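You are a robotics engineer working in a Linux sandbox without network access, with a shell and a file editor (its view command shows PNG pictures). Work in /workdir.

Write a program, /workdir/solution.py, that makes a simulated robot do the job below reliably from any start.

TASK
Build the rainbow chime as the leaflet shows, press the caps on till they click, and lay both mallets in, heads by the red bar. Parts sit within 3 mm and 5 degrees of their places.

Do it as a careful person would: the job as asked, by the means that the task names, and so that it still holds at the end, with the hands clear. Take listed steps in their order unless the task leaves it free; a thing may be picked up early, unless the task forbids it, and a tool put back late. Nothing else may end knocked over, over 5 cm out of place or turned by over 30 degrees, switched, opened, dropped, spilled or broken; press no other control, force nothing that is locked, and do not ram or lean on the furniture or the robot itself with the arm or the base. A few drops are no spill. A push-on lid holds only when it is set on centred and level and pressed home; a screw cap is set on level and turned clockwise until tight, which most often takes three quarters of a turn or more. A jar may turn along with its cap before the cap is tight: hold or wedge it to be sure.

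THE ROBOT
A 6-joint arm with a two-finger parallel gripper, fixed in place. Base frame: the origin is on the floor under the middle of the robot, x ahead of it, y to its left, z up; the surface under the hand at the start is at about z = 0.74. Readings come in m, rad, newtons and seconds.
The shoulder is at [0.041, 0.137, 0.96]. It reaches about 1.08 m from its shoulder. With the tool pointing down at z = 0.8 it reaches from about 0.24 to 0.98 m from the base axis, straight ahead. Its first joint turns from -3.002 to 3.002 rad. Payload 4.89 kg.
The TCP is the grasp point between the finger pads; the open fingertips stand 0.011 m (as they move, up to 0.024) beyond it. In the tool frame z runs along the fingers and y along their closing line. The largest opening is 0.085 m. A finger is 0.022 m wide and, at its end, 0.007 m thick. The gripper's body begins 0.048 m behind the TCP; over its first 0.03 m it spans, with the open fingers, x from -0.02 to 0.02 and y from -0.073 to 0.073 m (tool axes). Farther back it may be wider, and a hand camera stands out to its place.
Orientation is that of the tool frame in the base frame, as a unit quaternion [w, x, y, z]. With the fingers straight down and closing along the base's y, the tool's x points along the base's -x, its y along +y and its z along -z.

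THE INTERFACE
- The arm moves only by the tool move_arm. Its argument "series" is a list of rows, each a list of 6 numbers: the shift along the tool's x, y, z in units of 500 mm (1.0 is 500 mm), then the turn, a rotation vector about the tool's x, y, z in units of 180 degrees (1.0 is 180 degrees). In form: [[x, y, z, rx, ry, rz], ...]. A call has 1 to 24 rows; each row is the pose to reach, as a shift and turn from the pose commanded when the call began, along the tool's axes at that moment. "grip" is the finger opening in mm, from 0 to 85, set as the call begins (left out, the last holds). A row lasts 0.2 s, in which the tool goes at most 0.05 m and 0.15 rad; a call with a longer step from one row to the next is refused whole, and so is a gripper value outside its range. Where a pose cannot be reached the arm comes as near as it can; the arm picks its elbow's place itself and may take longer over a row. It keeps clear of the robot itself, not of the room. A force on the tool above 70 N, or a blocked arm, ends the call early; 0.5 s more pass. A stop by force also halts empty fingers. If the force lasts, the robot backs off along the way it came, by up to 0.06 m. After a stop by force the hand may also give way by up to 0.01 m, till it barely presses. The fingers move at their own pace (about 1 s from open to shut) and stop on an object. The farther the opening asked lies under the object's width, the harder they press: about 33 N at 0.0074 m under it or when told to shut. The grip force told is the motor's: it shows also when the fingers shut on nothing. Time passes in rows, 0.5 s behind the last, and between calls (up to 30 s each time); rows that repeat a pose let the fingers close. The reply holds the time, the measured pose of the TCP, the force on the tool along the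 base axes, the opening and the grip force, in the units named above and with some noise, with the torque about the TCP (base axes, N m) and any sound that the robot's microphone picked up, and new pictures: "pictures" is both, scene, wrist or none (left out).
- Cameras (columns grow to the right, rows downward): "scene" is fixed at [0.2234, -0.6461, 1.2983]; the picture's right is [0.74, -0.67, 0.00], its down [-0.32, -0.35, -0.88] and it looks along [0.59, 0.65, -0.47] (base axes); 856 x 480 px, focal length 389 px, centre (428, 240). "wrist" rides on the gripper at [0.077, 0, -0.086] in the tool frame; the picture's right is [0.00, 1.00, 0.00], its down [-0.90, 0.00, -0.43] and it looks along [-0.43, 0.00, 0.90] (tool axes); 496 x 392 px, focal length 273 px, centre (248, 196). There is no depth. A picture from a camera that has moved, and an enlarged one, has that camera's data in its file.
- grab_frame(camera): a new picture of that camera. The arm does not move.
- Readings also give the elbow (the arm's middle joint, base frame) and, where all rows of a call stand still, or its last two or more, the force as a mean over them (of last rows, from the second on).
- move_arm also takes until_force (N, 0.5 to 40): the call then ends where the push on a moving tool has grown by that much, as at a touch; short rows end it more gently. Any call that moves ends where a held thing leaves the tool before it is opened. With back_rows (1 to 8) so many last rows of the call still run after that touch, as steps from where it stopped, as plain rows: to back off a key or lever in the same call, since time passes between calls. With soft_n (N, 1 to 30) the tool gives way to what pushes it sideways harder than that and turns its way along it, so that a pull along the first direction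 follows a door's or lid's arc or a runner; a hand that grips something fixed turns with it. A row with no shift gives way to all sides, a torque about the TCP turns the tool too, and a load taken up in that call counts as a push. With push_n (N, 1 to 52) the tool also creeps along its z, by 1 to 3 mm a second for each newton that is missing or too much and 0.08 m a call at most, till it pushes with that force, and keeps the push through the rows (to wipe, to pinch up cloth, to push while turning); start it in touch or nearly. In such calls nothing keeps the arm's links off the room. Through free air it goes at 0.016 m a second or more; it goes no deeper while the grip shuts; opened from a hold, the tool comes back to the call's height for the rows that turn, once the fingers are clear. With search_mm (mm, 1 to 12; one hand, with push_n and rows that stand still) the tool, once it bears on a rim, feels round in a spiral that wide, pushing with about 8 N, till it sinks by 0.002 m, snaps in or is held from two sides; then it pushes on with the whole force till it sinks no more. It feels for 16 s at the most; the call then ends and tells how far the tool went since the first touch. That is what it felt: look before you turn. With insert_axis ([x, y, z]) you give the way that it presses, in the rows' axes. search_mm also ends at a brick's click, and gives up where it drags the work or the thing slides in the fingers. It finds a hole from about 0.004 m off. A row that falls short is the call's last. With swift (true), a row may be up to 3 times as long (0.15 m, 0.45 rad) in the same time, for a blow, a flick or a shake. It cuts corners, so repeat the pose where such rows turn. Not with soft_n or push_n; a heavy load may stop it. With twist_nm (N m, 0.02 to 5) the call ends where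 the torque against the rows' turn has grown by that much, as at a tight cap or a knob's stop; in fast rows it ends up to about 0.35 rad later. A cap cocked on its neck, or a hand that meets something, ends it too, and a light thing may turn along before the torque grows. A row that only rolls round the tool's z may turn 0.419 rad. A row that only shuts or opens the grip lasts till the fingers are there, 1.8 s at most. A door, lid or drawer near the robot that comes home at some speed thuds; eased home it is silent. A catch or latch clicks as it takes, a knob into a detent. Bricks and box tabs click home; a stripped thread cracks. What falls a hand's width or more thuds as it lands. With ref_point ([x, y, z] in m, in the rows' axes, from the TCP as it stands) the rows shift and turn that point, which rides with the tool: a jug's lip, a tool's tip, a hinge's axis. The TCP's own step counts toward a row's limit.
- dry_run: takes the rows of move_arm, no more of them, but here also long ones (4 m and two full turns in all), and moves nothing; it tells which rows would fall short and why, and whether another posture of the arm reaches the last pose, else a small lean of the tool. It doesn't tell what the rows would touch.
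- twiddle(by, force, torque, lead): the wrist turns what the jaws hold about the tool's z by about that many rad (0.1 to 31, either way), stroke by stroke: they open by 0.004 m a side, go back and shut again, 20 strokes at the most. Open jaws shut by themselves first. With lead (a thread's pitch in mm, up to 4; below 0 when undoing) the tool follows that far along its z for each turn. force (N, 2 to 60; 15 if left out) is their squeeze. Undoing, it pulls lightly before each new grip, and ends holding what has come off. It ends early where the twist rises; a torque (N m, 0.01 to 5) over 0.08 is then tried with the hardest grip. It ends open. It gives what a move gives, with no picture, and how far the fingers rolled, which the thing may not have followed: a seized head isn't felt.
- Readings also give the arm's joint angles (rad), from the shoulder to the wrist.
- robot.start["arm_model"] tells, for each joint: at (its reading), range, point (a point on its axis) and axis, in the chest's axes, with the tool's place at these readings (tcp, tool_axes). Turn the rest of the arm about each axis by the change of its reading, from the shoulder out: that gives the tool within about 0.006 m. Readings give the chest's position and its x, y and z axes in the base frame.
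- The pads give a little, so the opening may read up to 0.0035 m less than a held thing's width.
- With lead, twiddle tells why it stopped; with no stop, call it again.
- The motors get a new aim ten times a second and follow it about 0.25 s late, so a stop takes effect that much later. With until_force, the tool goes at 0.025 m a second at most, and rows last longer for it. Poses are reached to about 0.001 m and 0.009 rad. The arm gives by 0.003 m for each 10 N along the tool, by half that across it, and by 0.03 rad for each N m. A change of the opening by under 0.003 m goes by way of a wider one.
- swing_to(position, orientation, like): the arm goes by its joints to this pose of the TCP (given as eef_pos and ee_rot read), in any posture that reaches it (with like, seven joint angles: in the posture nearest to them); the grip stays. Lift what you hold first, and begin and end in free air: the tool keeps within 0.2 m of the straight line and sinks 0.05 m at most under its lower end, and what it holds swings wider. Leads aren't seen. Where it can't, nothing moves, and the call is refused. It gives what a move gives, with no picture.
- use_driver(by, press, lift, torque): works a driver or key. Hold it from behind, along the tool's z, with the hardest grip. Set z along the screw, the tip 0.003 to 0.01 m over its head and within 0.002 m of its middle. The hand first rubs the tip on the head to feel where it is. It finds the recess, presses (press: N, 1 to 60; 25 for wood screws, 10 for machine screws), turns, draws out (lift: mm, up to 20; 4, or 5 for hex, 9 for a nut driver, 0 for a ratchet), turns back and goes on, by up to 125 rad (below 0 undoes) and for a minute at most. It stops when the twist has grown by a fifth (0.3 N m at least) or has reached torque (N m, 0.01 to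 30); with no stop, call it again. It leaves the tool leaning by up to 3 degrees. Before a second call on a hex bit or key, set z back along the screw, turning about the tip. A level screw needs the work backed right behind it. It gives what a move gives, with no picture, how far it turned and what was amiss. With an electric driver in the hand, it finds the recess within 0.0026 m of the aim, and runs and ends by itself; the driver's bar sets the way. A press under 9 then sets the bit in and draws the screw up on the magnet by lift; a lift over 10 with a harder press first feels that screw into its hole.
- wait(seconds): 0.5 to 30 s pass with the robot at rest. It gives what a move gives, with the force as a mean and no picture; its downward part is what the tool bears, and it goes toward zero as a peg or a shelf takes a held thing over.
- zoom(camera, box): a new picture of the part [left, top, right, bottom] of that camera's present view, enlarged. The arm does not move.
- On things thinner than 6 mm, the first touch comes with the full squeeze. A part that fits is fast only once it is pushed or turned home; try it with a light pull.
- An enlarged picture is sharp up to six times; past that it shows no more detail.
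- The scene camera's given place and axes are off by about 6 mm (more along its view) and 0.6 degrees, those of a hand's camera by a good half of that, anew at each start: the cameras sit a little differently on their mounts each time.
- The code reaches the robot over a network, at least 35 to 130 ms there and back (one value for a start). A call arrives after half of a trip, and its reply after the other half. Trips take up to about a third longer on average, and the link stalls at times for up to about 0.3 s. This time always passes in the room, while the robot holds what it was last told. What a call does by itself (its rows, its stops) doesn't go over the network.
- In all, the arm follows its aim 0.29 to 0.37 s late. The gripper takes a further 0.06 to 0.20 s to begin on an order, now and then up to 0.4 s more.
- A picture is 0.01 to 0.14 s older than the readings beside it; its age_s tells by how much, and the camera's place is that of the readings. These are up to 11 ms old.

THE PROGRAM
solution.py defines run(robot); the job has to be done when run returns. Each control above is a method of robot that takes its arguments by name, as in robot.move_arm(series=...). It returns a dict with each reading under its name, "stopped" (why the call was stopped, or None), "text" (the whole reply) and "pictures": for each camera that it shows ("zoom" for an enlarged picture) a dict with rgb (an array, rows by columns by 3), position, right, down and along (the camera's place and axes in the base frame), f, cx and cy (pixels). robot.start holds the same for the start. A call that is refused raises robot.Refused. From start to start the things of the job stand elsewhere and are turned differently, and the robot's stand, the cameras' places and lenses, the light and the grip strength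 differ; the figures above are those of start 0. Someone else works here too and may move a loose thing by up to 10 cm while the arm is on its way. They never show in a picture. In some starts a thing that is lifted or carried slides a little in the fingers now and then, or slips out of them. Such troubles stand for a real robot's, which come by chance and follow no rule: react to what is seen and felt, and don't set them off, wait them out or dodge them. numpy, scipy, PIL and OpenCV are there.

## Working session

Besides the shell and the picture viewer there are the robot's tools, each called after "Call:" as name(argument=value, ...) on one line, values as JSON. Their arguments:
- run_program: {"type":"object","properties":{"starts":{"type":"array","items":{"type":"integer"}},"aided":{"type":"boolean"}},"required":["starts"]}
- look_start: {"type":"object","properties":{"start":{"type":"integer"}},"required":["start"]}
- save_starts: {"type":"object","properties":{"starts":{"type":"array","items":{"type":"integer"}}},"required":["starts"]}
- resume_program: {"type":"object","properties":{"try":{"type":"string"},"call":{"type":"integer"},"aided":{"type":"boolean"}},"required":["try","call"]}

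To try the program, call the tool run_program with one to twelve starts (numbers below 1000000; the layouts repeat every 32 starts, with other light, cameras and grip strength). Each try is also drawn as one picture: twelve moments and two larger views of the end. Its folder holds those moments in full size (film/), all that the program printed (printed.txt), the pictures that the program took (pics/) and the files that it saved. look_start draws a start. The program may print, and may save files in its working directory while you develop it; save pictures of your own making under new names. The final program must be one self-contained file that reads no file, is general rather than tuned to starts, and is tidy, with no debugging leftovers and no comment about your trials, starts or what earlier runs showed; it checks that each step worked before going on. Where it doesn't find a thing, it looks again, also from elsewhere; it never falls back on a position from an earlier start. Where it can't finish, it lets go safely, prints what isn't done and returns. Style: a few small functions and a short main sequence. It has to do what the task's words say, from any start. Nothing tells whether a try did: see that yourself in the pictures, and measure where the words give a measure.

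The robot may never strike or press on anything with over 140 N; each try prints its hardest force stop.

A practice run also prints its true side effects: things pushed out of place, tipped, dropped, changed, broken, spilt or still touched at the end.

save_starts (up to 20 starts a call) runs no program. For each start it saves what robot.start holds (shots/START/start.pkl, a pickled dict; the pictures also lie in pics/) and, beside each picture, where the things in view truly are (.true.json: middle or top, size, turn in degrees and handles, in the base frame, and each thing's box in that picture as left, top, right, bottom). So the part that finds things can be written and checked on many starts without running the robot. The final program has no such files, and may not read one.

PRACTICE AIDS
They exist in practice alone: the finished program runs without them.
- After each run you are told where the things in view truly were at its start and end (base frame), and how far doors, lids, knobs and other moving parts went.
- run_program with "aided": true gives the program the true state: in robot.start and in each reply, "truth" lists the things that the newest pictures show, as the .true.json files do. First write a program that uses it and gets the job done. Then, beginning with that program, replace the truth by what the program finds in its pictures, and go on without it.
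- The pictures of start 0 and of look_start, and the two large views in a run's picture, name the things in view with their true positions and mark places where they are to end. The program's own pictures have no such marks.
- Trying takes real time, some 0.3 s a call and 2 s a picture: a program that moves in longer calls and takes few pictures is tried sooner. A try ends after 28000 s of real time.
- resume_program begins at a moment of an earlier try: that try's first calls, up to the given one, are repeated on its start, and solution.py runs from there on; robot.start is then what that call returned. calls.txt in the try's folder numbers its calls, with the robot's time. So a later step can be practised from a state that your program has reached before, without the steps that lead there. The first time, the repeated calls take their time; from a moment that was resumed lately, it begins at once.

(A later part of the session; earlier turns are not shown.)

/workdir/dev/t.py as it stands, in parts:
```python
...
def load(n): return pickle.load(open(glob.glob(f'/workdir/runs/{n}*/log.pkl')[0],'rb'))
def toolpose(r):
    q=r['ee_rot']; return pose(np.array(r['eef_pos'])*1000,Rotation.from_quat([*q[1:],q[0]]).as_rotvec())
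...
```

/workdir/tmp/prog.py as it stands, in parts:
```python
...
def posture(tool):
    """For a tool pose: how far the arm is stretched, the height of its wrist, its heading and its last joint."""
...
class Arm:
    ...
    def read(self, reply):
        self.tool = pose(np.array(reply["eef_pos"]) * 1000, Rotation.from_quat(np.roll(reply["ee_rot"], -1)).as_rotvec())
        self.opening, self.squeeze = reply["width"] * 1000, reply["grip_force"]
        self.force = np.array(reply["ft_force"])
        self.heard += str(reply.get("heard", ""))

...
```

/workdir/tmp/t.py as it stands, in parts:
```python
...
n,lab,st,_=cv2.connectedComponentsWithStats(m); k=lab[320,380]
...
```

View /workdir/tmp/m.png

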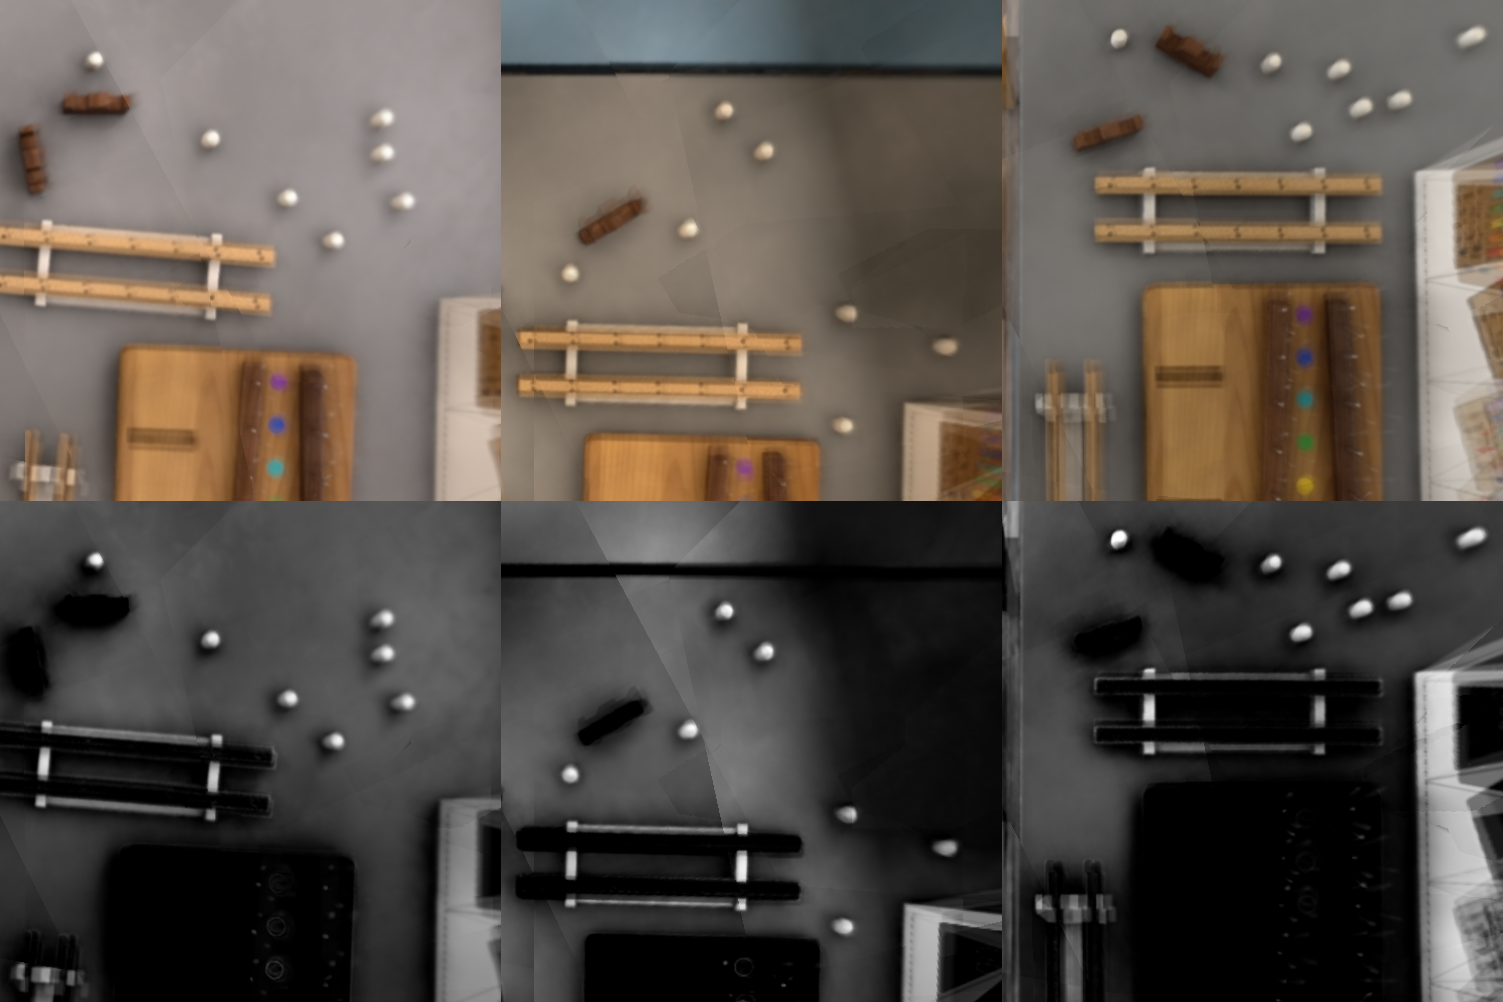

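```bash
cd /workdir && cat > dev/u6.py <<'EOF'
from t import *
import re
for run in sorted(glob.glob('/workdir/runs/00[89]*')):
    L,F=load(run.split('/')[-1]); e=[];st=[]
    for r in L:
        if 'joint angles' in r:
            p=posture(toolpose(r)); j=r['joint angles']; e.append([p[2]-j[0],p[3]-j[5]]); st.append(p[0])
    print(run[-8:],L[0]['chest position'],L[0]['eef_pos'],np.degrees(abs(np.array(e)).max(0)).round(1),round(max(st)),end=' | ')
    lines=open(run+'/notes.txt').read().splitlines(); pl=None
    for l in lines:
        if ' plan ' in l: pl=l
        if ' hold [' in l and pl:
            n=[float(x) for x in re.findall(r'-?\d+\.?\d*',l.split('hold')[1])]
            c=float(pl.split(']')[1].split()[0])
            if c>2.5 and 'cap' not in pl: print(pl.split()[4],c,n[:3],end='; ')
            pl=None
    print()
EOF
python dev/u6.py; grep -e 'plan cork' -e 'plan yel' -e 'plan green' runs/009_start14/notes.txt;  sed -n '/c44 /,/c58 /p' runs/009_start14/notes.txt | grep -v search | cut -c1-140
```

```text
8_start0 [-0.0, -0.0002, 0.9599] [0.5376, 0.2013, 1.0494] [  0.1 199.3] 810 | 
8_start1 [-0.0002, -0.0001, 0.9598] [0.3389, -0.2893, 1.0834] [  0.1 200.2] 799 | 
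8_start2 [-0.0, -0.0001, 0.9598] [0.547, 0.1334, 0.9905] [  0.1 199.7] 807 | 
8_start4 [0.0002, -0.0001, 0.96] [0.4435, -0.2945, 1.0046] [  0.1 200.1] 807 | 
_start10 [0.0001, -0.0, 0.9603] [0.402, 0.2586, 1.0268] [  0.2 200.7] 805 | 
_start11 [0.0001, 0.0002, 0.96] [0.5559, -0.0719, 1.0673] [  0.1 199.3] 811 | 
_start12 [-0.0001, -0.0001, 0.96] [0.4778, -0.4069, 1.0204] [  0.1 199.7] 810 | 
_start13 [0.0, -0.0, 0.9601] [0.4729, -0.1814, 1.0441] [  0.1 201.5] 780 | 
_start14 [-0.0001, -0.0, 0.9602] [0.5903, -0.2437, 0.9833] [  0.1 179.9] 811 | yellow 3.0 [-0.62, -0.27, -0.08]; 
_start15 [-0.0, 0.0002, 0.9601] [0.5158, -0.3631, 1.0048] [  0.1 200.8] 805 | 
9_start3 [0.0001, -0.0, 0.96] [0.3916, -0.2009, 1.0337] [  0.1 200. ] 806 | 
9_start5 [0.0001, -0.0001, 0.96] [0.4139, 0.4416, 0.9883] [  0.1 199.3] 809 | cradle 9.1 [0.3, 2.33, -0.2]; 
9_start6 [-0.0002, 0.0, 0.96] [0.3862, -0.3276, 1.0266] [  0.1 200.2] 793 | 
9_start7 [-0.0, 0.0001, 0.9599] [0.5274, 0.1895, 1.0879] [  0.1 199.8] 809 | 
9_start8 [0.0, 0.0001, 0.9601] [0.4747, 0.4272, 1.0852] [  0.1 200. ] 778 | 
9_start9 [-0.0, 0.0001, 0.9602] [0.5128, -0.1251, 1.0676] [  0.1 200.9] 806 | 
  50.3 c35 p18 plan cork strip [ 846.2 -191.7  774.6   -4.7    0.     3.4] 0.3 16.0
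 100.2 c63 p25 plan cork strip [ 848.7 -240.   774.5   -1.4    0.     3.4] 0.0 16.0
 227.7 c139 p46 plan yellow bar [953.9 338.5 773.2  11.5   5.9 -77.5] 3.0 24.9
 274.6 c169 p53 plan green bar [762.2 300.  772.   -0.    0.  101.3] 0.0 24.9
  63.6 c44 p20 hold [4.   0.08 0.12] [ 0.84  0.17 -0.88] [0.83, 0.82] 0.83 15.7
  68.4 c47 p21 base check [-0.28  0.12 -0.    0.01 -0.01  0.05] 0.83
  69.9 c49 p22 hold [ 0.12  0.21 -0.1 ] [ 0.02  0.02 -0.09] [0.83] 0.83 15.7
  76.9 c54 p22 entry [ 0.47 -0.34  0.4  -0.22 -0.24  0.05]
  82.2 c55 p22 sunk [ 0.76 -0.11  5.9 ] [-0.6 -1.1 -0.4] 
  92.2 c56 p22 STOP stopped in row 2: it sank and bears again, or is held from two sides; the commanded pose is now the measured one
  92.2 c56 p22 felt [-1.14  0.59  0.4 ] [-0.9  1.2  2. ] 
  94.9 c59 p23 seated [ 0.67 -0.95  0.66  0.16 -0.19 -0.64] 0.76
 100.2 c62 p24 spot cork strip [(0.58, 850.0, -240.0), (0.25, 872.0, -128.0), (0.21, 1028.0, -234.0), (0.16, 856.0, -258.0), (0.15, 852.0, -
 100.2 c63 p25 inspect cork strip [ 848.8 -240.6  753.4   -1.4   -0.     3.4] 0.88
 100.2 c63 p25 plan cork strip [ 848.7 -240.   774.5   -1.4    0.     3.4] 0.0 16.0
 105.0 c66 p26 pregrasp [0.22 0.35 0.03] 0.86 [ 0.07  0.25  0.33 -0.18  0.2  -0.02] 0.85
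 111.2 c70 p26 gripped 15.9 33.8 [ 0.44  0.37 -0.24]
 112.8 c72 p27 hold [-0.31 -0.06 -0.31] [-0.15  0.02  0.26] [0.84] 0.84 15.9
 118.2 c75 p28 base check [-0.47 -1.47  0.08 -0.    0.   -0.51] 0.83
 119.7 c77 p29 hold [0.23 0.29 0.1 ] [ 0.13 -0.02 -0.24] [0.82] 0.82 15.9
 126.6 c82 p29 entry [ 0.3  -0.74 -0.1  -0.21 -0.12 -0.23]
 131.5 c83 p29 sunk [-0.52  0.66  9.5 ] [ 1.4  0.  -0.3] 
 138.0 c84 p29 STOP stopped in row 2: it sank and bears again, or is held from two sides; the commanded pose is now the measured one
 138.0 c84 p29 felt [1.18 0.36 0.1 ] [-1.4  0.   1.7] 
 140.9 c87 p30 seated [-0.6   1.4   0.41 -0.14  0.25 -0.03] 0.74
 140.9 c87 p30 spot red bar [(0.73, 860.0, 320.0), (0.11, 258.0, 474.0), (0.09, 276.0, 484.0), (0.09, 878.0, 320.0)]
 148.6 c90 p31 spot red bar [(0.95, 860.0, 320.0), (0.08, 844.0, 310.0), (0.08, 878.0, 326.0), (0.08, 802.0, 390.0)]
 148.6 c91 p32 inspect red bar [860.1 319.9 752.8  -0.1   0.1 101.6] 0.86
 148.6 c91 p32 plan red bar [861.8 319.5 773.    4.   -6.  101.2] 0.4 24.9
 154.9 c94 p33 pregrasp [0.02 0.33 0.41] 0.8 [-0.04  0.26  0.75 -0.25  0.41 -0.18] 0.75
 163.0 c99 p33 gripped 25.2 33.9 [-0.09  0.42 -0.59]
 164.6 c101 p34 hold [-1.87 -0.73  0.3 ] [-0.26 -0.16  0.84] [0.75, 0.71] 0.75 25.2
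 170.2 c104 p35 base check [-0.12 -0.03 -0.01 -0.    0.   -0.04] 0.79
 171.8 c106 p36 hold [-0.46 -0.28  0.06] [-0.8   0.01  0.75] [0.79] 0.79 25.2
 176.3 c109 p36 entry [-0.52 -0.21 -0.31 -0.03  0.   -0.19]
 181.7 c110 p36 sunk [ 0.36 -0.77 -1.05] [2.7 0.9 2.2] 
 185.5 c113 p37 seated [-0.   -0.65 -0.61  0.18 -0.12  0.15] 0.81
 185.5 c113 p37 spot orange bar [(0.75, 714.0, 290.0), (0.39, 836.0, -448.0), (0.32, 776.0, -198.0), (0.27, 778.0, -244.0), (0.22, 844.0, -1
 190.3 c115 p38 spot orange bar [(0.85, 714.0, 290.0), (0.15, 710.0, 216.0), (0.11, 730.0, 300.0), (0.1, 682.0, 356.0), (0.09, 688.0, 262.0)
 190.3 c116 p39 inspect orange bar [713.  290.3 753.2   0.1   0.1 101.3] 0.88
 190.3 c116 p39 plan orange bar [713.  290.3 772.5   0.1   0.  101.3] 0.0 24.9
 196.3 c119 p40 pregrasp [-0.07  0.12  0.74] 0.71 [ 0.04  0.07  0.17 -0.15  0.43 -0.06] 0.79
 201.3 c122 p40 gripped 24.8 34.0 [-0.53 -0.01  0.32]
 202.8 c124 p41 hold [ 0.02 -0.39 -0.13] [0.08 0.04 0.48] [0.79] 0.79 24.8
 208.4 c127 p42 base check [ 0.07  0.22 -0.01 -0.   -0.   -0.03] 0.81
 210.0 c129 p43 hold [-0.07  0.19  0.16] [-1.34 -0.02  0.75] [0.73] 0.73 24.8
 214.5 c132 p43 entry [-0.45 -0.27 -0.06 -0.04  0.02  0.2 ]
 220.4 c133 p43 sunk [ 0.71 -0.02 -0.84] [ 2.2 -0.1  0.1] 
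 223.2 c136 p44 seated [ 0.31  0.1  -0.44 -0.21  0.52  0.06] 0.69
 223.2 c136 p44 spot yellow bar [(0.52, 956.0, 340.0), (0.14, 984.0, 298.0), (0.12, 926.0, 394.0), (0.11, 974.0, 348.0), (0.1, 980.0, 402.0)
 227.7 c138 p45 spot yellow bar [(0.79, 958.0, 340.0), (0.12, 976.0, 348.0), (0.1, 992.0, 404.0), (0.1, 990.0, 384.0), (0.1, 986.0, 364.0), 
 227.7 c139 p46 inspect yellow bar [958.3 340.2 753.4   0.6   0.1 101.3] 0.85
 227.7 c139 p46 plan yellow bar [953.9 338.5 773.2  11.5   5.9 -77.5] 3.0 24.9
 234.7 c142 p47 pregrasp [-0.34 -0.04 -0.97] 0.81 [-0.09  0.04 -0.01 -0.67 -0.13  0.08] 0.78
 244.5 c149 p47 gripped 26.1 34.6 [0.54 0.3  0.3 ]
 246.1 c151 p48 hold [-0.62 -0.27 -0.08] [-0.28 -0.5   0.59] [0.72, 0.84] 0.84 26.1
 250.7 c154 p49 base check [-0.14 -0.51 -0.09  0.01  0.    0.08] 0.82
 252.4 c156 p50 hold [-1.3  -0.52  0.02] [0.17 0.15 0.21] [0.7, 0.79] 0.79 26.1
 259.4 c161 p50 entry [-0.52  0.62  0.25 -0.15  0.09  0.22]
 265.0 c162 p50 sunk [ 0.06  0.2  -0.6 ] [0.  0.6 0.1] 
 268.4 c165 p51 seated [-0.29  0.17 -0.19  0.68 -0.33 -0.31] 0.84
 268.4 c165 p51 spot green bar [(0.88, 762.0, 300.0), (0.13, 768.0, 362.0), (0.1, 780.0, 310.0), (0.09, 744.0, 300.0), (0.09, 712.0, 350.0),
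 274.6 c168 p52 spot green bar [(0.92, 762.0, 300.0), (0.1, 744.0, 300.0), (0.1, 780.0, 308.0), (0.08, 790.0, 350.0), (0.08, 816.0, 250.0), 
 274.6 c169 p53 inspect green bar [762.2 300.  752.7  -0.    0.  101.3] 0.83
 274.6 c169 p53 plan green bar [762.2 300.  772.   -0.    0.  101.3] 0.0 24.9
 280.6 c172 p54 pregrasp [0.61 0.32 0.75] 0.64 [-0.11  0.24  0.77 -0.19  0.42 -0.04] 0.67
 288.2 c177 p54 gripped 24.7 34.4 [-0.03 -0.44 -0.75]
 289.8 c179 p55 hold [-0.3  -0.21 -0.13] [-1.41 -0.1   1.32] [0.68] 0.68 24.7
 295.6 c182 p56 base check [ 0.13  0.52 -0.09  0.    0.    0.04] 0.78
 297.2 c184 p57 hold [-0.29 -0.14  0.1 ] [ 0.08  0.11 -0.06] [0.78] 0.78 24.7
 304.1 c189 p57 entry [ 0.59 -0.3   0.36 -0.35 -0.04 -0.09]
 306.7 c190 p57 sunk [ 0.08 -0.24 12.14] [ 4.5  0.2 -1.1] 
 326.1 c191 p57 felt [ 0.28 -0.74 -1.96] [2.2 1.8 6.5] 
 329.4 c194 p58 seated [-0.18 -0.44 -0.62 -0.34  0.22  1.14] 0.74
 329.4 c194 p58 spot teal bar [(0.9, 664.0, 280.0), (0.12, 648.0, 270.0), (0.11, 634.0, 232.0), (0.1, 640.0, 214.0), (0.1, 660.0, 214.0), (0
 334.7 c196 p59 spot teal bar [(0.95, 664.0, 280.0), (0.11, 634.0, 336.0), (0.11, 680.0, 290.0), (0.1, 646.0, 280.0), (0.1, 688.0, 334.0), (
 334.7 c197 p60 inspect teal bar [664.  280.4 752.9  -0.1  -0.1 101.4] 0.85
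 334.7 c197 p60 plan teal bar [664.  280.4 772.2  -0.1   0.  101.4] 0.0 24.9
 340.5 c200 p61 pregrasp [0.63 0.31 0.26] 0.63 [ 0.26  0.25  0.54 -0.2   1.39 -0.17] 0.64
 351.1 c207 p61 gripped 24.7 34.1 [ 0.2   0.61 -0.08]
 352.6 c209 p62 hold [-0.31 -0.88  0.33] [-0.61  0.14  0.52] [0.66] 0.66 24.7
 358.3 c212 p63 base check [ 0.56 -0.52 -0.    0.   -0.   -0.17] 0.77
 359.8 c214 p64 hold [ 0.57 -0.66 -0.16] [-0.05 -0.1   3.44] [0.78] 0.78 24.7
 366.5 c219 p64 entry [ 0.42 -0.09 -0.1  -0.11  0.12  0.29]
 370.3 c220 p64 sunk [ 0.58 -0.54  6.41] [ 3.8  0.3 -0.1] 
 376.5 c221 p64 STOP stopped in row 2: it sank and bears again, or is held from two sides; the commanded pose is now the measured one
 376.5 c221 p64 felt [ 1.88  0.06 -1.09] [0.4 0.5 1.2] 
 379.3 c224 p65 seated [ 1.18  0.22 -0.52 -0.04 -0.09 -0.83] 0.82
 379.3 c224 p65 spot blue bar [(0.74, 910.0, 330.0), (0.12, 932.0, 380.0), (0.12, 724.0, -536.0), (0.11, 904.0, 274.0), (0.11, 538.0, -530.0
 384.4 c226 p66 spot blue bar [(0.95, 910.0, 330.0), (0.14, 902.0, 274.0), (0.11, 890.0, 336.0), (0.11, 916.0, 386.0), (0.1, 956.0, 294.0), 
 384.4 c227 p67 inspect blue bar [909.2 329.7 753.3   0.6   0.1 101.3] 0.81
 384.4 c227 p67 plan blue bar [907.9 329.5 774.5  -3.4  -0.  101.3] 1.1 24.9
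 390.4 c230 p68 pregrasp [-0.53  0.3   0.5 ] 0.78 [-0.02  0.19  0.29 -0.61  0.34 -0.07] 0.63
 401.3 c237 p68 gripped 25.2 34.0 [ 0.57 -0.31  0.63]
 402.9 c239 p69 hold [-0.61 -0.52  0.03] [0.05 0.18 0.68] [0.76, 0.76] 0.76 25.2
 408.6 c242 p70 base check [ 0.01 -0.33  0.01 -0.   -0.    0.01] 0.82
 410.2 c244 p71 hold [ 0.15 -0.06  0.15] [ 0.07 -0.01 -0.03] [0.83, 0.83] 0.83 25.2
 413.5 c246 p71 entry [ 0.16 -0.71  0.07 -0.07  0.11 -0.06]
 418.9 c247 p71 sunk [ 0.06 -1.09 -0.01] [1.1 0.2 5.4] 
 422.3 c250 p72 seated [-0.05 -0.82 -0.02  0.27 -0.13  0.03] 0.81
 422.3 c250 p72 spot purple bar [(0.87, 812.0, 310.0), (0.12, 820.0, 362.0), (0.12, 804.0, 258.0), (0.11, 840.0, 264.0), (0.11, 784.0, 356.0
 428.3 c253 p73 spot purple bar [(0.93, 812.0, 310.0), (0.13, 820.0, 362.0), (0.1, 794.0, 310.0), (0.1, 840.0, 350.0), (0.1, 844.0, 282.0), 
 428.3 c254 p74 inspect purple bar [811.1 310.  753.   -0.    0.1 101.3] 0.8
 428.3 c254 p74 plan purple bar [811.1 310.  772.3  -0.   -0.  101.3] 0.0 24.9
 434.1 c257 p75 pregrasp [-0.19  0.08  0.84] 0.76 [ 0.    0.07  0.29 -0.05  0.06  0.02] 0.78
 441.6 c262 p75 gripped 24.7 33.4 [-0.22  0.44 -0.64]
 443.1 c264 p76 hold [-0.54 -0.63  0.1 ] [-0.01 -0.04  0.78] [0.76] 0.76 24.7
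 448.9 c267 p77 base check [ 0.13  0.07  0.04 -0.   -0.   -0.08] 0.8
 450.6 c269 p78 hold [-0.1   0.12  0.05] [ 0.2   0.08 -0.38] [0.8] 0.8 24.7
 452.8 c270 p78 entry [ 0.6  -0.11  0.04 -0.17 -0.11 -0.13]
 458.3 c271 p78 sunk [-0.31 -0.74 -0.43] [ 1.  -0.2  0. ] 
 461.2 c274 p79 seated [-0.26 -0.54  0.01  0.16  0.02  0.11] 0.78
 461.2 c274 p79 spot cap [(0.41, 816.0, -298.0), (0.39, 850.0, -356.0), (0.38, 850.0, -294.0), (0.36, 1004.0, -330.0), (0.36, 972.0, -366.0)
 466.1 c276 p80 spot cap [(0.41, 848.0, -292.0), (0.39, 814.0, -296.0), (0.08, 784.0, -252.0)]
 466.1 c277 p81 inspect cap [ 813.7 -296.   747.2   -0.3   -0.4    0.6] 0.76
 466.1 c277 p81 plan cap [ 812.2 -295.2  767.7   -0.1  -12.   -29.3] 0.4 14.967883848579055
 470.9 c280 p82 pregrasp [ 0.18 -0.24  0.16] 0.81 [-0.16  0.01  0.66  0.01  0.14  0.95] 0.75
 478.6 c285 p82 gripped 14.5 34.0 [-0.24 -0.37 -0.2 ]
 480.2 c287 p83 hold [-0.34  0.7  -0.02] [-0.26  0.02  0.79] [0.69] 0.69 14.5
 485.0 c290 p84 base check [-0.25 -0.02  0.   -0.   -0.    0.03] 0.65
 486.6 c292 p85 hold [ 0.04  0.4  -0.01] [0.02 0.01 0.04] [0.79] 0.79 14.5
 492.3 c296 p85 entry [ 0.26  0.19 -0.25 -0.12 -0.33  0.08]
 495.8 c297 p85 sunk [-0.18  0.22  1.19] [-0.6  0.2  1. ] 
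 499.2 c298 p85 pressed [-0.58  0.02  0.29] [ 2.  -3.   1.5] snap
 502.2 c301 p86 seated [-0.13 -0.6   0.64  0.04  0.05  0.5 ] 0.78
 505.5 c303 p87 spot cap [(0.45, 848.0, -292.0)]
 505.5 c304 p88 inspect cap [ 847.5 -292.2  747.8   -0.4   -0.5    1.1] 0.7
 505.5 c304 p88 plan cap [ 846.8 -291.8  767.5   -0.1   -6.   -28.9] 0.1 14.967883848579055
 510.5 c307 p89 pregrasp [ 0.46  0.02 -0.55] 0.77 [ 0.22  0.12 -0.21  0.36  0.46  1.17] 0.59
 519.6 c313 p89 gripped 14.9 33.4 [-0.25  0.59  0.26]
 521.2 c316 p91 wide hold 0.61 0.63
 521.2 c316 p91 hold [0.02 0.32 0.03] [-0.18  0.01  0.11] [0.61] 0.61 14.9
 527.1 c319 p92 base check [ 0.03  0.16  0.01 -0.    0.   -0.1 ] 0.71
 528.7 c321 p93 hold [ 0.13 -0.08 -0.01] [ 0.04 -0.01 -0.09] [0.67] 0.67 14.9
 530.9 c322 p93 entry [-0.56 -0.45  0.14 -0.08 -0.14  0.02]
 534.4 c323 p93 sunk [-0.39  0.38  1.32] [-0.5 -0.9  0.9] 
 537.6 c324 p93 pressed [-0.69 -0.02  0.12] [-2.7 -1.3  3.3] snap
 541.5 c327 p94 seated [-0.13 -0.76  0.46  0.07  0.07  0.57] 0.74
 545.1 c329 p95 spot cap [(0.38, 848.0, -356.0)]
 545.1 c330 p96 inspect cap [ 847.8 -355.   747.2   -0.2   -0.3    0.6] 0.76
 545.1 c330 p96 plan cap [ 847.1 -354.6  766.9   -0.    -6.   -29.4] 0.1 14.967883848579055
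 549.4 c333 p97 pregrasp [-0.05  0.09  0.01] 0.77 [ 0.04  0.01 -0.16  0.12  0.29 -1.6 ] 0.76
 557.1 c338 p97 gripped 14.8 33.8 [-0.48  0.18 -0.41]
 558.7 c341 p99 wide hold 0.64 0.63
 558.7 c341 p99 hold [-0.02  0.06  0.02] [ 0.05  0.05 -0.12] [0.64] 0.64 14.8
 564.6 c344 p100 base check [ 0.2  -0.2   0.04 -0.    0.    0.12] 0.62
 566.1 c346 p101 hold [ 0.36  0.12 -0.03] [ 0.08 -0.04 -0.09] [0.68] 0.68 14.8
 573.3 c351 p101 entry [ 0.29  0.29  0.77 -0.   -0.02 -0.11]
 576.6 c352 p101 sunk [0.22 0.52 1.5 ] [ 0.3 -0.3  0.7] 
 580.2 c353 p101 pressed [-0.08 -0.08  0.  ] [0.1 0.3 2.3] snap
 583.0 c356 p102 seated [-0.2  -0.52  0.57  0.    0.1   0.66] 0.72
 586.7 c358 p103 spot cap [(0.4, 884.0, -464.0)]
 586.7 c359 p104 inspect cap [ 880.6 -461.5  746.9   -0.1   -0.2    4.1] 0.73
 586.7 c359 p104 plan cap [ 879.3 -460.5  767.3    0.1  -12.   -40.9] 0.4 15.0
 590.9 c362 p105 pregrasp [-0.14  0.23  0.35] 0.78 [0.01 0.04 0.07 0.01 0.1  1.05] 0.74
 597.7 c366 p105 gripped 14.3 33.6 [-0.01 -0.21 -0.08]
 599.3 c369 p107 wide hold 0.57 0.6
 599.3 c369 p107 hold [-0.65  0.41  0.  ] [-0.01  0.04 -0.26] [0.57] 0.57 14.3
 605.5 c372 p108 base check [-0.13  0.38  0.03 -0.   -0.   -0.07] 0.58
 607.1 c375 p110 wide hold 0.61 0.62
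 607.1 c375 p110 hold [0.14 0.02 0.  ] [ 0.08 -0.02 -0.1 ] [0.61] 0.61 14.3
 614.2 c379 p110 entry [ 0.21 -0.26  0.51  0.06 -0.02  0.12]
 617.5 c380 p110 sunk [-0.33 -0.25  1.36] [-0.6 -0.3  1.2] 
 620.2 c381 p110 pressed [-0.63  0.25 -0.14] [ 2.  -0.7  0.4] snap
 623.0 c384 p111 seated [-0.03 -0.54  0.48 -0.03  0.05  0.08] 0.81
 626.9 c386 p112 spot cap [(0.5, 972.0, -364.0), (0.39, 1002.0, -324.0)]
 626.9 c387 p113 inspect cap [ 969.6 -363.2  747.5   -0.2   -0.4    0.1] 0.73
 626.9 c387 p113 plan cap [ 967.1 -362.5  768.4   -0.1  -18.   -14.8] 1.0 14.967883848579053
 631.6 c390 p114 pregrasp [ 0.27 -0.18 -0.2 ] 0.79 [-0.03 -0.05  0.1   0.31  0.37  2.05] 0.72
 638.4 c394 p114 gripped 14.9 33.9 [ 0.25  0.74 -0.44]
 640.0 c397 p116 wide hold 0.62 0.63
 640.0 c397 p116 hold [-0.82  0.43  0.04] [-0.29  0.08  0.51] [0.62] 0.62 14.9
 645.0 c400 p117 base check [-0.27  0.05 -0.04 -0.    0.   -0.01] 0.61
 646.6 c402 p118 hold [ 0.15  0.15 -0.01] [ 0.03 -0.02 -0.01] [0.68] 0.68 14.9
 650.0 c404 p118 entry [-0.23  0.45 -0.28  0.14  0.29 -0.  ]
 653.7 c405 p118 sunk [ 0.38 -0.06  0.83] [-0.2 -0.7  1. ] 
 657.2 c406 p118 pressed [ 0.18 -0.36 -0.47] [ 0.  -0.5  1.9] snap
 660.7 c409 p119 seated [ 0.32 -0.91  0.67  0.02  0.03 -0.16] 0.82
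 663.5 c411 p120 spot cap [(0.46, 1002.0, -328.0)]
 663.5 c412 p121 inspect cap [1000.2 -327.4  746.5   -0.    -0.1   -2.2] 0.75
 663.5 c412 p121 plan cap [ 997.1 -325.4  767.6    0.1  -24.   -32.2] 1.8 14.967883848579055
 667.6 c415 p122 pregrasp [0.21 0.06 1.05] 0.8 [-0.08  0.2   1.28  0.03  0.17 -1.73] 0.48
 674.3 c419 p122 gripped 14.7 33.8 [-0.17  0.45 -0.24]
 675.9 c422 p124 wide hold 0.64 0.64
 675.9 c422 p124 hold [ 0.01 -0.03  0.02] [ 0.26  0.06 -0.14] [0.64] 0.64 14.7
 680.8 c425 p125 base check [-0.25  0.24  0.02 -0.    0.   -0.03] 0.58
 682.4 c427 p126 hold [ 0.21  0.27 -0.01] [ 0.05 -0.04  0.02] [0.75] 0.75 14.7
 688.1 c431 p126 entry [ 0.41 -0.5  -0.02 -0.21  0.25 -0.35]
 691.4 c432 p126 sunk [-0.54 -0.55  1.35] [ 0.3 -0.5  0.6] 
 694.8 c433 p126 pressed [-0.94 -0.65  0.25] [-0.1  1.3  2.8] snap
 698.2 c436 p127 seated [ 0.31 -0.82  0.51 -0.07  0.15  0.24] 0.84
 701.2 c438 p128 spot cap [(0.43, 978.0, -428.0)]
 701.2 c439 p129 inspect cap [ 974.7 -426.8  747.5    0.1   -0.2   -1.6] 0.79
 701.2 c439 p129 plan cap [ 971.5 -424.9  768.6    0.2  -24.   -31.7] 1.8 14.967883848579055
 706.0 c442 p130 pregrasp [ 0.12  0.14 -0.06] 0.8 [ 0.36 -0.06 -0.31 -0.09  0.19 -1.66] 0.73
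 712.5 c446 p130 gripped 14.9 33.8 [ 0.06 -0.74  0.39]
 714.1 c449 p132 wide hold 0.6 0.6
 714.1 c449 p132 hold [-0.27  0.27  0.09] [ 0.28  0.06 -0.26] [0.6] 0.6 14.9
 719.4 c452 p133 base check [ 0.53  0.01  0.02 -0.   -0.    0.04] 0.71
 721.0 c454 p134 hold [ 0.16  0.23 -0.05] [ 0.25 -0.01 -0.29] [0.69] 0.69 14.9
 725.6 c457 p134 entry [-0.19  0.12 -0.06  0.07  0.05  0.08]
 728.8 c458 p134 sunk [-0.02  0.66  1.53] [-2.3 -1.3  1.1] 
 732.6 c459 p134 pressed [-0.72  0.26  0.23] [ 0.3 -0.2  1.3] snap
 735.4 c462 p135 seated [-0.04 -0.52  0.42 -0.13 -0.08  0.1 ] 0.81
 735.4 c462 p135 spot cradle [(0.72, 642.0, -474.0), (0.6, 834.0, -428.0), (0.2, 254.0, 308.0), (0.16, 224.0, 464.0), (0.16, 254.0, 462.0), 
 740.4 c464 p136 spot cradle [(0.92, 642.0, -472.0), (0.2, 588.0, -480.0), (0.15, 648.0, -438.0), (0.14, 590.0, -448.0), (0.11, 664.0, -502.
 740.4 c465 p137 inspect cradle [ 641.7 -471.7  751.7    0.7    1.8  105. ] 0.61
 740.4 c465 p137 plan cradle [ 641.9 -471.6  772.9   -0.7    0.   -75.1] 0.0 13.6
 744.8 c468 p138 pregrasp [0.14 0.08 0.65] 0.64 [ 0.56  0.19  1.32 -0.27 -2.14 -0.03] 0.56
 753.3 c473 p138 gripped 13.9 33.8 [-0.23 -0.31 -0.25]
 754.9 c475 p139 hold [-0.57 -0.61  0.01] [-0.65  0.05  0.67] [0.74] 0.74 13.9
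 760.4 c478 p140 base check [ 0.17 -1.37 -0.08  0.01  0.    0.07] 0.83
 763.6 c480 p141 hold [ 0.35  0.24 -0.01] [ 0.36  0.07 -0.69] [0.66] 0.66 13.9
 770.7 c485 p141 entry [-0.31 -0.03 -0.07  0.1  -0.28  0.32]
 774.4 c486 p141 sunk [0.91 0.14 0.16] [-0.2 -0.9  0.4] 
 777.8 c489 p142 seated [-0.58  0.44  1.7   0.55  0.64 -0.18] 0.5
 783.0 c492 p143 spot cradle [(0.81, 836.0, -428.0), (0.18, 848.0, -394.0), (0.16, 852.0, -426.0), (0.15, 820.0, -444.0), (0.14, 854.0, -458
 783.0 c493 p144 inspect cradle [ 835.8 -425.8  752.4   -0.6   -0.    90.3] 0.63
 783.0 c493 p144 plan cradle [ 835.5 -425.8  773.6    0.6    0.   -89.7] 0.0 13.6
 788.2 c496 p145 pregrasp [-0.06  0.42  0.28] 0.64 [ 0.21  0.27  0.65  0.18 -0.28 -0.17] 0.58
 794.5 c499 p145 gripped 13.8 34.0 [ 0.26 -0.72 -0.19]
 796.0 c501 p146 hold [ 0.45 -0.77  0.09] [-0.73 -0.14  1.02] [0.74] 0.74 13.8
 801.0 c504 p147 base check [ 0.31  0.68  0.01 -0.   -0.    0.  ] 0.83
 804.1 c506 p148 hold [ 0.04  0.28 -0.14] [ 0.42  0.09 -0.81] [0.66] 0.66 13.8
 807.8 c508 p148 entry [ 0.03 -0.    0.05 -0.17 -0.03  0.05]
 811.2 c509 p148 sunk [0.07 0.1  0.15] [ 0.  -0.2  1. ] 
 814.0 c512 p149 seated [-0.73  0.67  1.22  0.37  0.81 -0.09] 0.49
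 814.0 c512 p149 spot mallet [(0.58, 646.0, 54.0), (0.51, 682.0, 56.0)]
 823.3 c515 p150 spot mallet [(0.52, 680.0, 56.0), (0.52, 646.0, 54.0)]
 823.3 c516 p151 inspect mallet [644.3  55.1 763.6   0.    0.4 -87.9] 0.8
 823.3 c516 p151 plan mallet [643.6  75.1 780.5   0.   -0.  -87.9] 0.0 10.0
 829.1 c519 p152 pregrasp [ 0.04 -0.16 -0.47] 0.81 [-0.   -0.08  0.26  0.09 -0.2  -0.08] 0.78
 839.8 c526 p152 gripped 9.6 33.6 [ 0.39 -0.18 -0.26]
 841.4 c528 p153 hold [0.16 0.32 0.15] [ 0.09 -0.07  0.62] [0.84] 0.84 9.6
 844.9 c531 p154 base check [ 0.3  -0.15  0.   -0.   -0.   -0.04] 0.69
 847.5 c533 p155 hold [ 0.09 -0.5   0.07] [-0.03 -0.02 -0.88] [0.83] 0.83 9.6
 854.5 c538 p155 entry [ 0.22  0.66 -0.2  -0.14 -0.28  0.28]
 858.3 c539 p155 sunk [ 0.28 -0.75  0.8 ] [0.5 0.8 0.4] 
 861.1 c542 p156 seated [ 0.89  0.27  0.14  0.06  0.36 -0.36] 0.77
 866.2 c545 p157 spot mallet [(0.58, 682.0, 56.0)]
 866.2 c546 p158 inspect mallet [681.1  56.2 763.6   0.    0.2 -88. ] 0.83
 866.2 c546 p158 plan mallet [685.3  78.1 783.7 -12.2 -11.7 -85.4] 1.9 10.0
 876.5 c549 p159 pregrasp [-0.45 -0.2  -0.08] 0.81 [-0.37 -0.08  0.24 -0.01 -0.2  -0.04] 0.78
 886.7 c554 p159 gripped 10.0 34.2 [-0.04  0.23  0.61]
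 888.2 c556 p160 hold [11.68  0.58 -2.46] [-1.31  0.69  0.03] [0.85, 0.85] 0.85 10.0
 891.4 c559 p161 base check [-0.17 -0.06  0.04 -0.    0.   -0.05] 0.74
 894.0 c561 p162 hold [0.52 0.13 0.05] [ 0.01 -0.09 -0.35] [0.79] 0.79 10.0
 898.5 c564 p162 entry [ 0.11 -0.28  0.29 -0.08 -0.08  0.16]
 902.5 c565 p162 sunk [0.73 0.27 0.39] [-0.9 -0.8  6.4] 
 906.3 c568 p163 seated [-0.31 -0.67  0.77 -0.06  0.44 -0.09] 0.78
 911.4 c571 p164 end cpu 71
```

```bash
cd /workdir && wc -l src/*.py dev/*.py && cat src/a_geometry.py src/b_kit.py
```

```text
   52 src/a_geometry.py
  125 src/b_kit.py
  222 src/c_vision.py
  124 src/d_arm.py
   60 src/e_plan.py
  347 src/f_job.py
   47 dev/base_lib.py
    8 dev/build.py
   18 dev/cal1.py
   64 dev/cal2.py
   37 dev/col.py
   40 dev/ex1.py
   54 dev/ex2.py
   19 dev/ex3.py
   15 dev/ex4.py
   62 dev/ex5.py
   24 dev/mont.py
   17 dev/odd.py
   45 dev/off.py
   67 dev/t.py
    4 dev/t1.py
   17 dev/t2.py
    7 dev/t3.py
   12 dev/t4.py
    9 dev/t5.py
   15 dev/t6.py
   10 dev/t7.py
   27 dev/t8.py
   44 dev/tail.py
    8 dev/u1.py
   15 dev/u2.py
   55 dev/u3.py
   25 dev/u4.py
   16 dev/u5.py
   17 dev/u6.py
 1728 total
"""Builds the rainbow chime by the wrist camera and the force sensor. Lengths are in mm."""
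import itertools
from dataclasses import dataclass, field
from functools import cached_property

import cv2
import numpy as np
from numpy.linalg import inv, norm
from scipy.ndimage import gaussian_filter1d
from scipy.spatial.transform import Rotation

DEG = np.pi / 180
X, Y, Z = np.eye(3)
RANDOM = np.random.default_rng(0)


# ---------------------------------------------------------------- poses (4 x 4 matrices)

def pose(xyz=(0, 0, 0), turn=(0, 0, 0)):
    out = np.eye(4)
    out[:3, :3] = cv2.Rodrigues(np.array(turn, float))[0]
    out[:3, 3] = xyz
    return out


def spin(axis, degrees):
    return pose(turn=axis * degrees * DEG)


def apply(frame, points):
    return points @ frame[:3, :3].T + frame[:3, 3]


def raised(frame, height):
    return pose(Z * height) @ frame


def gap(a, b):
    """Shift and rotation vector that lead from a to b, in a's axes."""
    step = inv(a) @ b
    return np.r_[step[:3, 3], Rotation.from_matrix(step[:3, :3]).as_rotvec()]


def nudged(frame, step, axes=np.eye(3)):
    """The frame shifted and turned about its own origin by a 6-vector given in these axes."""
    out = pose(turn=axes @ step[3:]) @ frame
    out[:3, 3] = frame[:3, 3] + axes @ step[:3]
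    return out


def unit(vectors):
    return vectors / (norm(vectors, axis=-1, keepdims=True) + 1e-9)


# ---------------------------------------------------------------- the kit and the hand

def box(xs, ys, zs):
    return np.array(list(itertools.product(xs, ys, zs)), float)


def circle(x, y, z, radius, count=32):
    angle = np.linspace(0, 2 * np.pi, count, endpoint=False)
    return np.c_[x + radius * np.cos(angle), y + radius * np.sin(angle), np.full(count, z)]


def lathe(*rings):
    """A round solid about z, from (z, radius) pairs."""
    return np.vstack([circle(0, 0, z, radius) for z, radius in rings])


def pin_offset(note):
    return 33.6 - 1.8333 * note


def both_ways(turns):
    return [spin(Z, angle) @ turn for angle in (0, 180) for turn in turns]


@dataclass(eq=False)
class Shape:
    """A kind of thing, about its middle: x runs along it and z is up."""
    name: str
    solids: list                                 # convex pieces, each a set of corners
    colours: list                                # (hue, saturation, value), each the four corners of a ramp
    marks: list = field(default_factory=list)    # outlines on its upper faces
    turns: list = field(default_factory=list)    # turns in which it fills its place just as well
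    jaws: list = field(default_factory=list)     # lines along which the fingers may close on it
    stand: float = 0                             # its usual height over the table
    grip: float = 0                              # where along x it is held
    dip: float = 0                               # how far under its middle the fingertips reach
    entry: float = 0                             # how far it sinks from the first touch to its seat

    @property
    def corners(self):
        return np.vstack(self.solids)

    @property
    def size(self):
        return np.ptp(self.corners, axis=0)

    def at(self, frame):
        return [apply(frame, solid) for solid in self.solids]


def bar(note, colour, hue, spread):
    half = 60.5 - 3.333 * note
    paint = ((hue - spread - 6, hue - spread, hue + spread, hue + spread + 6), (.2, .45, 2, 3), (.2, .4, 8, 9))
    return Shape(colour + " bar", [box((-half, half), (-12.45, 12.45), (-3.85, 3.85))], [paint],
                 [circle(side * pin_offset(note), 0, 4, 2.9) for side in (-1, 1)],
                 both_ways([np.eye(4)]), [Y], stand=10, dip=4, entry=17)


def rectangle(xs, ys, z):
    return box(xs, ys, [z])[[0, 1, 3, 2]]


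NOTES = range(-3, 4)
ANY_HUE = (-99, -98, 400, 401)
PALE_WOOD = ((20, 26, 40, 46), (.15, .3, .55, .7), (.4, .8, 8, 9))
DARK_WOOD = ((2, 10, 26, 31), (.2, .35, 2, 3), (.05, .15, 1.1, 1.4))
ANY_WOOD = ((10, 18, 40, 46), (.25, .4, 2, 3), (.1, .2, 8, 9))
WHITE = (ANY_HUE, (-2, -1, .25, .4), (.7, 1.9, 8, 9))
BLACK = (ANY_HUE, (-2, -1, .25, .4), (-2, -1, .5, .7))
GREY = (ANY_HUE, (-2, -1, .17, .27), (-2, -1, 1.25, 1.5))
TEETH = [((-11.1, 11.1), (-8.5, 8.5)), ((23, 31.8), (25.5, 31.8)), ((-31.8, -23), (-31.8, -25.5))]

BARS = [bar(note, *paint) for note, paint in zip(NOTES, [
    ("red", 0, 9), ("orange", 27, 8), ("yellow", 52, 8), ("green", 120, 25),
    ("teal", 181, 14), ("blue", 223, 14), ("purple", 282, 20)])]
STRIP = Shape("cork strip", [box((-139.9, 139.9), (-8, 8), (-4, 4))], [PALE_WOOD],
              [circle(42 * note, 0, 4, 2.5) for note in NOTES],
              both_ways([spin(X, angle) for angle in (0, -4, 4)]), [Y], stand=10, dip=2.5, entry=25)
CAP = Shape("cap", [lathe((-7, 7.5), (4.25, 7.5), (7.25, 5))], [WHITE], [circle(0, 0, 7.25, 5)],
            [spin(Z, angle) for angle in range(0, 360, 15)], circle(0, 0, 0, 1, 24)[:12], dip=5, entry=7.5)
CRADLE = Shape("cradle", [box((-31.8, 31.8), (-6.8, 6.8), (-13.75, 5.1))]
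               + [np.vstack([box(foot, (-6.8, 6.8), [5.1]), box(top, (-6.8, 6.8), [13.75])]) for foot, top in TEETH],
               [DARK_WOOD], [rectangle(top, (-6.8, 6.8), 13.75) for _, top in TEETH],
               both_ways([np.eye(4)]), [Y, X], dip=2.5, entry=8)
MALLET = Shape("mallet", [apply(spin(Y, 90), lathe((-84, 5), (107.2, 5))),
                          apply(pose((-95, 0, 0)), lathe(*circle(0, 0, 0, 12.3, 24)[:13, :2]))],
               [PALE_WOOD, BLACK], [], [spin(X, angle) for angle in range(-30, 31, 10)], [Y],
               stand=12, grip=-20, dip=7, entry=10)
BASE = Shape("base", [np.vstack([circle(u, v, z, 8.6, 24) for u, v, z in box((-146.1, 146.1), (-146.1, 66.1), [0])])],
             [ANY_WOOD], [circle(42 * note, 0, 0, 8) for note in NOTES]
             + [rectangle((u - 7.45, u + 7.45), (-146.4, -81.6), 0) for u in (-65, 65)], stand=18)
RAIL = Shape("rail", [box((-145, 145), (-9, 9), (-7, 7))], [])
LEAFLET_FOOT = Shape("leaflet", [box((-210, 210), (-15, 15), (0, 1))], [(ANY_HUE, (-2, -1, .3, .45), (1.1, 1.35, 8, 9))])
LEAFLET = Shape("leaflet", [box((-220, 220), (0, 300), (0, 1))], [])
PIN = Shape("pin", [box((-2, 2), (-2, 2), (-17, 0))], [])

# Places in the base's frame: the origin is its green dot, x runs from red to purple and y to the tall pins.
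ROWS = [pose((0, side * 33.6, 0), Z * side * -2.5 * DEG) for side in (1, -1)]
FIXTURES = [(RAIL, raised(row, 7)) for row in ROWS] + [
    (PIN, pose((42 * note, side * pin_offset(note), 35 + 4 * side))) for note in NOTES for side in (1, -1)]
STEPS = [[(STRIP, raised(row, 18)) for row in ROWS],
         [(shape, pose((42 * note, 0, 26), Z * 90 * DEG)) for note, shape in zip(NOTES, BARS)],
         [(CAP, pose((42 * note, pin_offset(note), 39))) for note in NOTES],
         [(CRADLE, pose((u, -114.1, 5.75), Z * 90 * DEG)) for u in (-65, 65)],
         [(MALLET, pose((-7.5, v, 16.2))) for v in (-97, -131)]]

# The rest of the hand, in the tool frame: body, camera, its bracket and the wrist.
BODY = [box((-38, 38), (-45, 45), (-150, -70)), box((58, 100), (-18, 18), (-118, -76)),
        box((0, 80), (-15, 15), (-118, -90)), box((-50, 50), (-50, 50), (-290, -150))]


def fingertip(opening):
    """How far the fingertips stand beyond the TCP."""
    return np.sqrt(57.15 ** 2 - (opening / 2 - 4.9) ** 2) - 33.4


def fingers(opening):
    """The fingers as boxes in the tool frame, from the pads back to the hand's body."""
    y, z = opening / 2, fingertip(opening)
    one = [box((-11, 11), (y, y + 7), (z - 38, z)), box((-7.5, 7.5), (y + 7, y + 15), (z - 38, z - 12)),
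           box((-13, 13), (y + 1, y + 19), (-70, z - 40)), box((-8, 8), (y + 10, min(y + 44, 73)), (-70, z - 39)),
           box((-20, 20), (8, 73), (-80, -48))]
    return one + [solid * (1, -1, 1) for solid in one]
```

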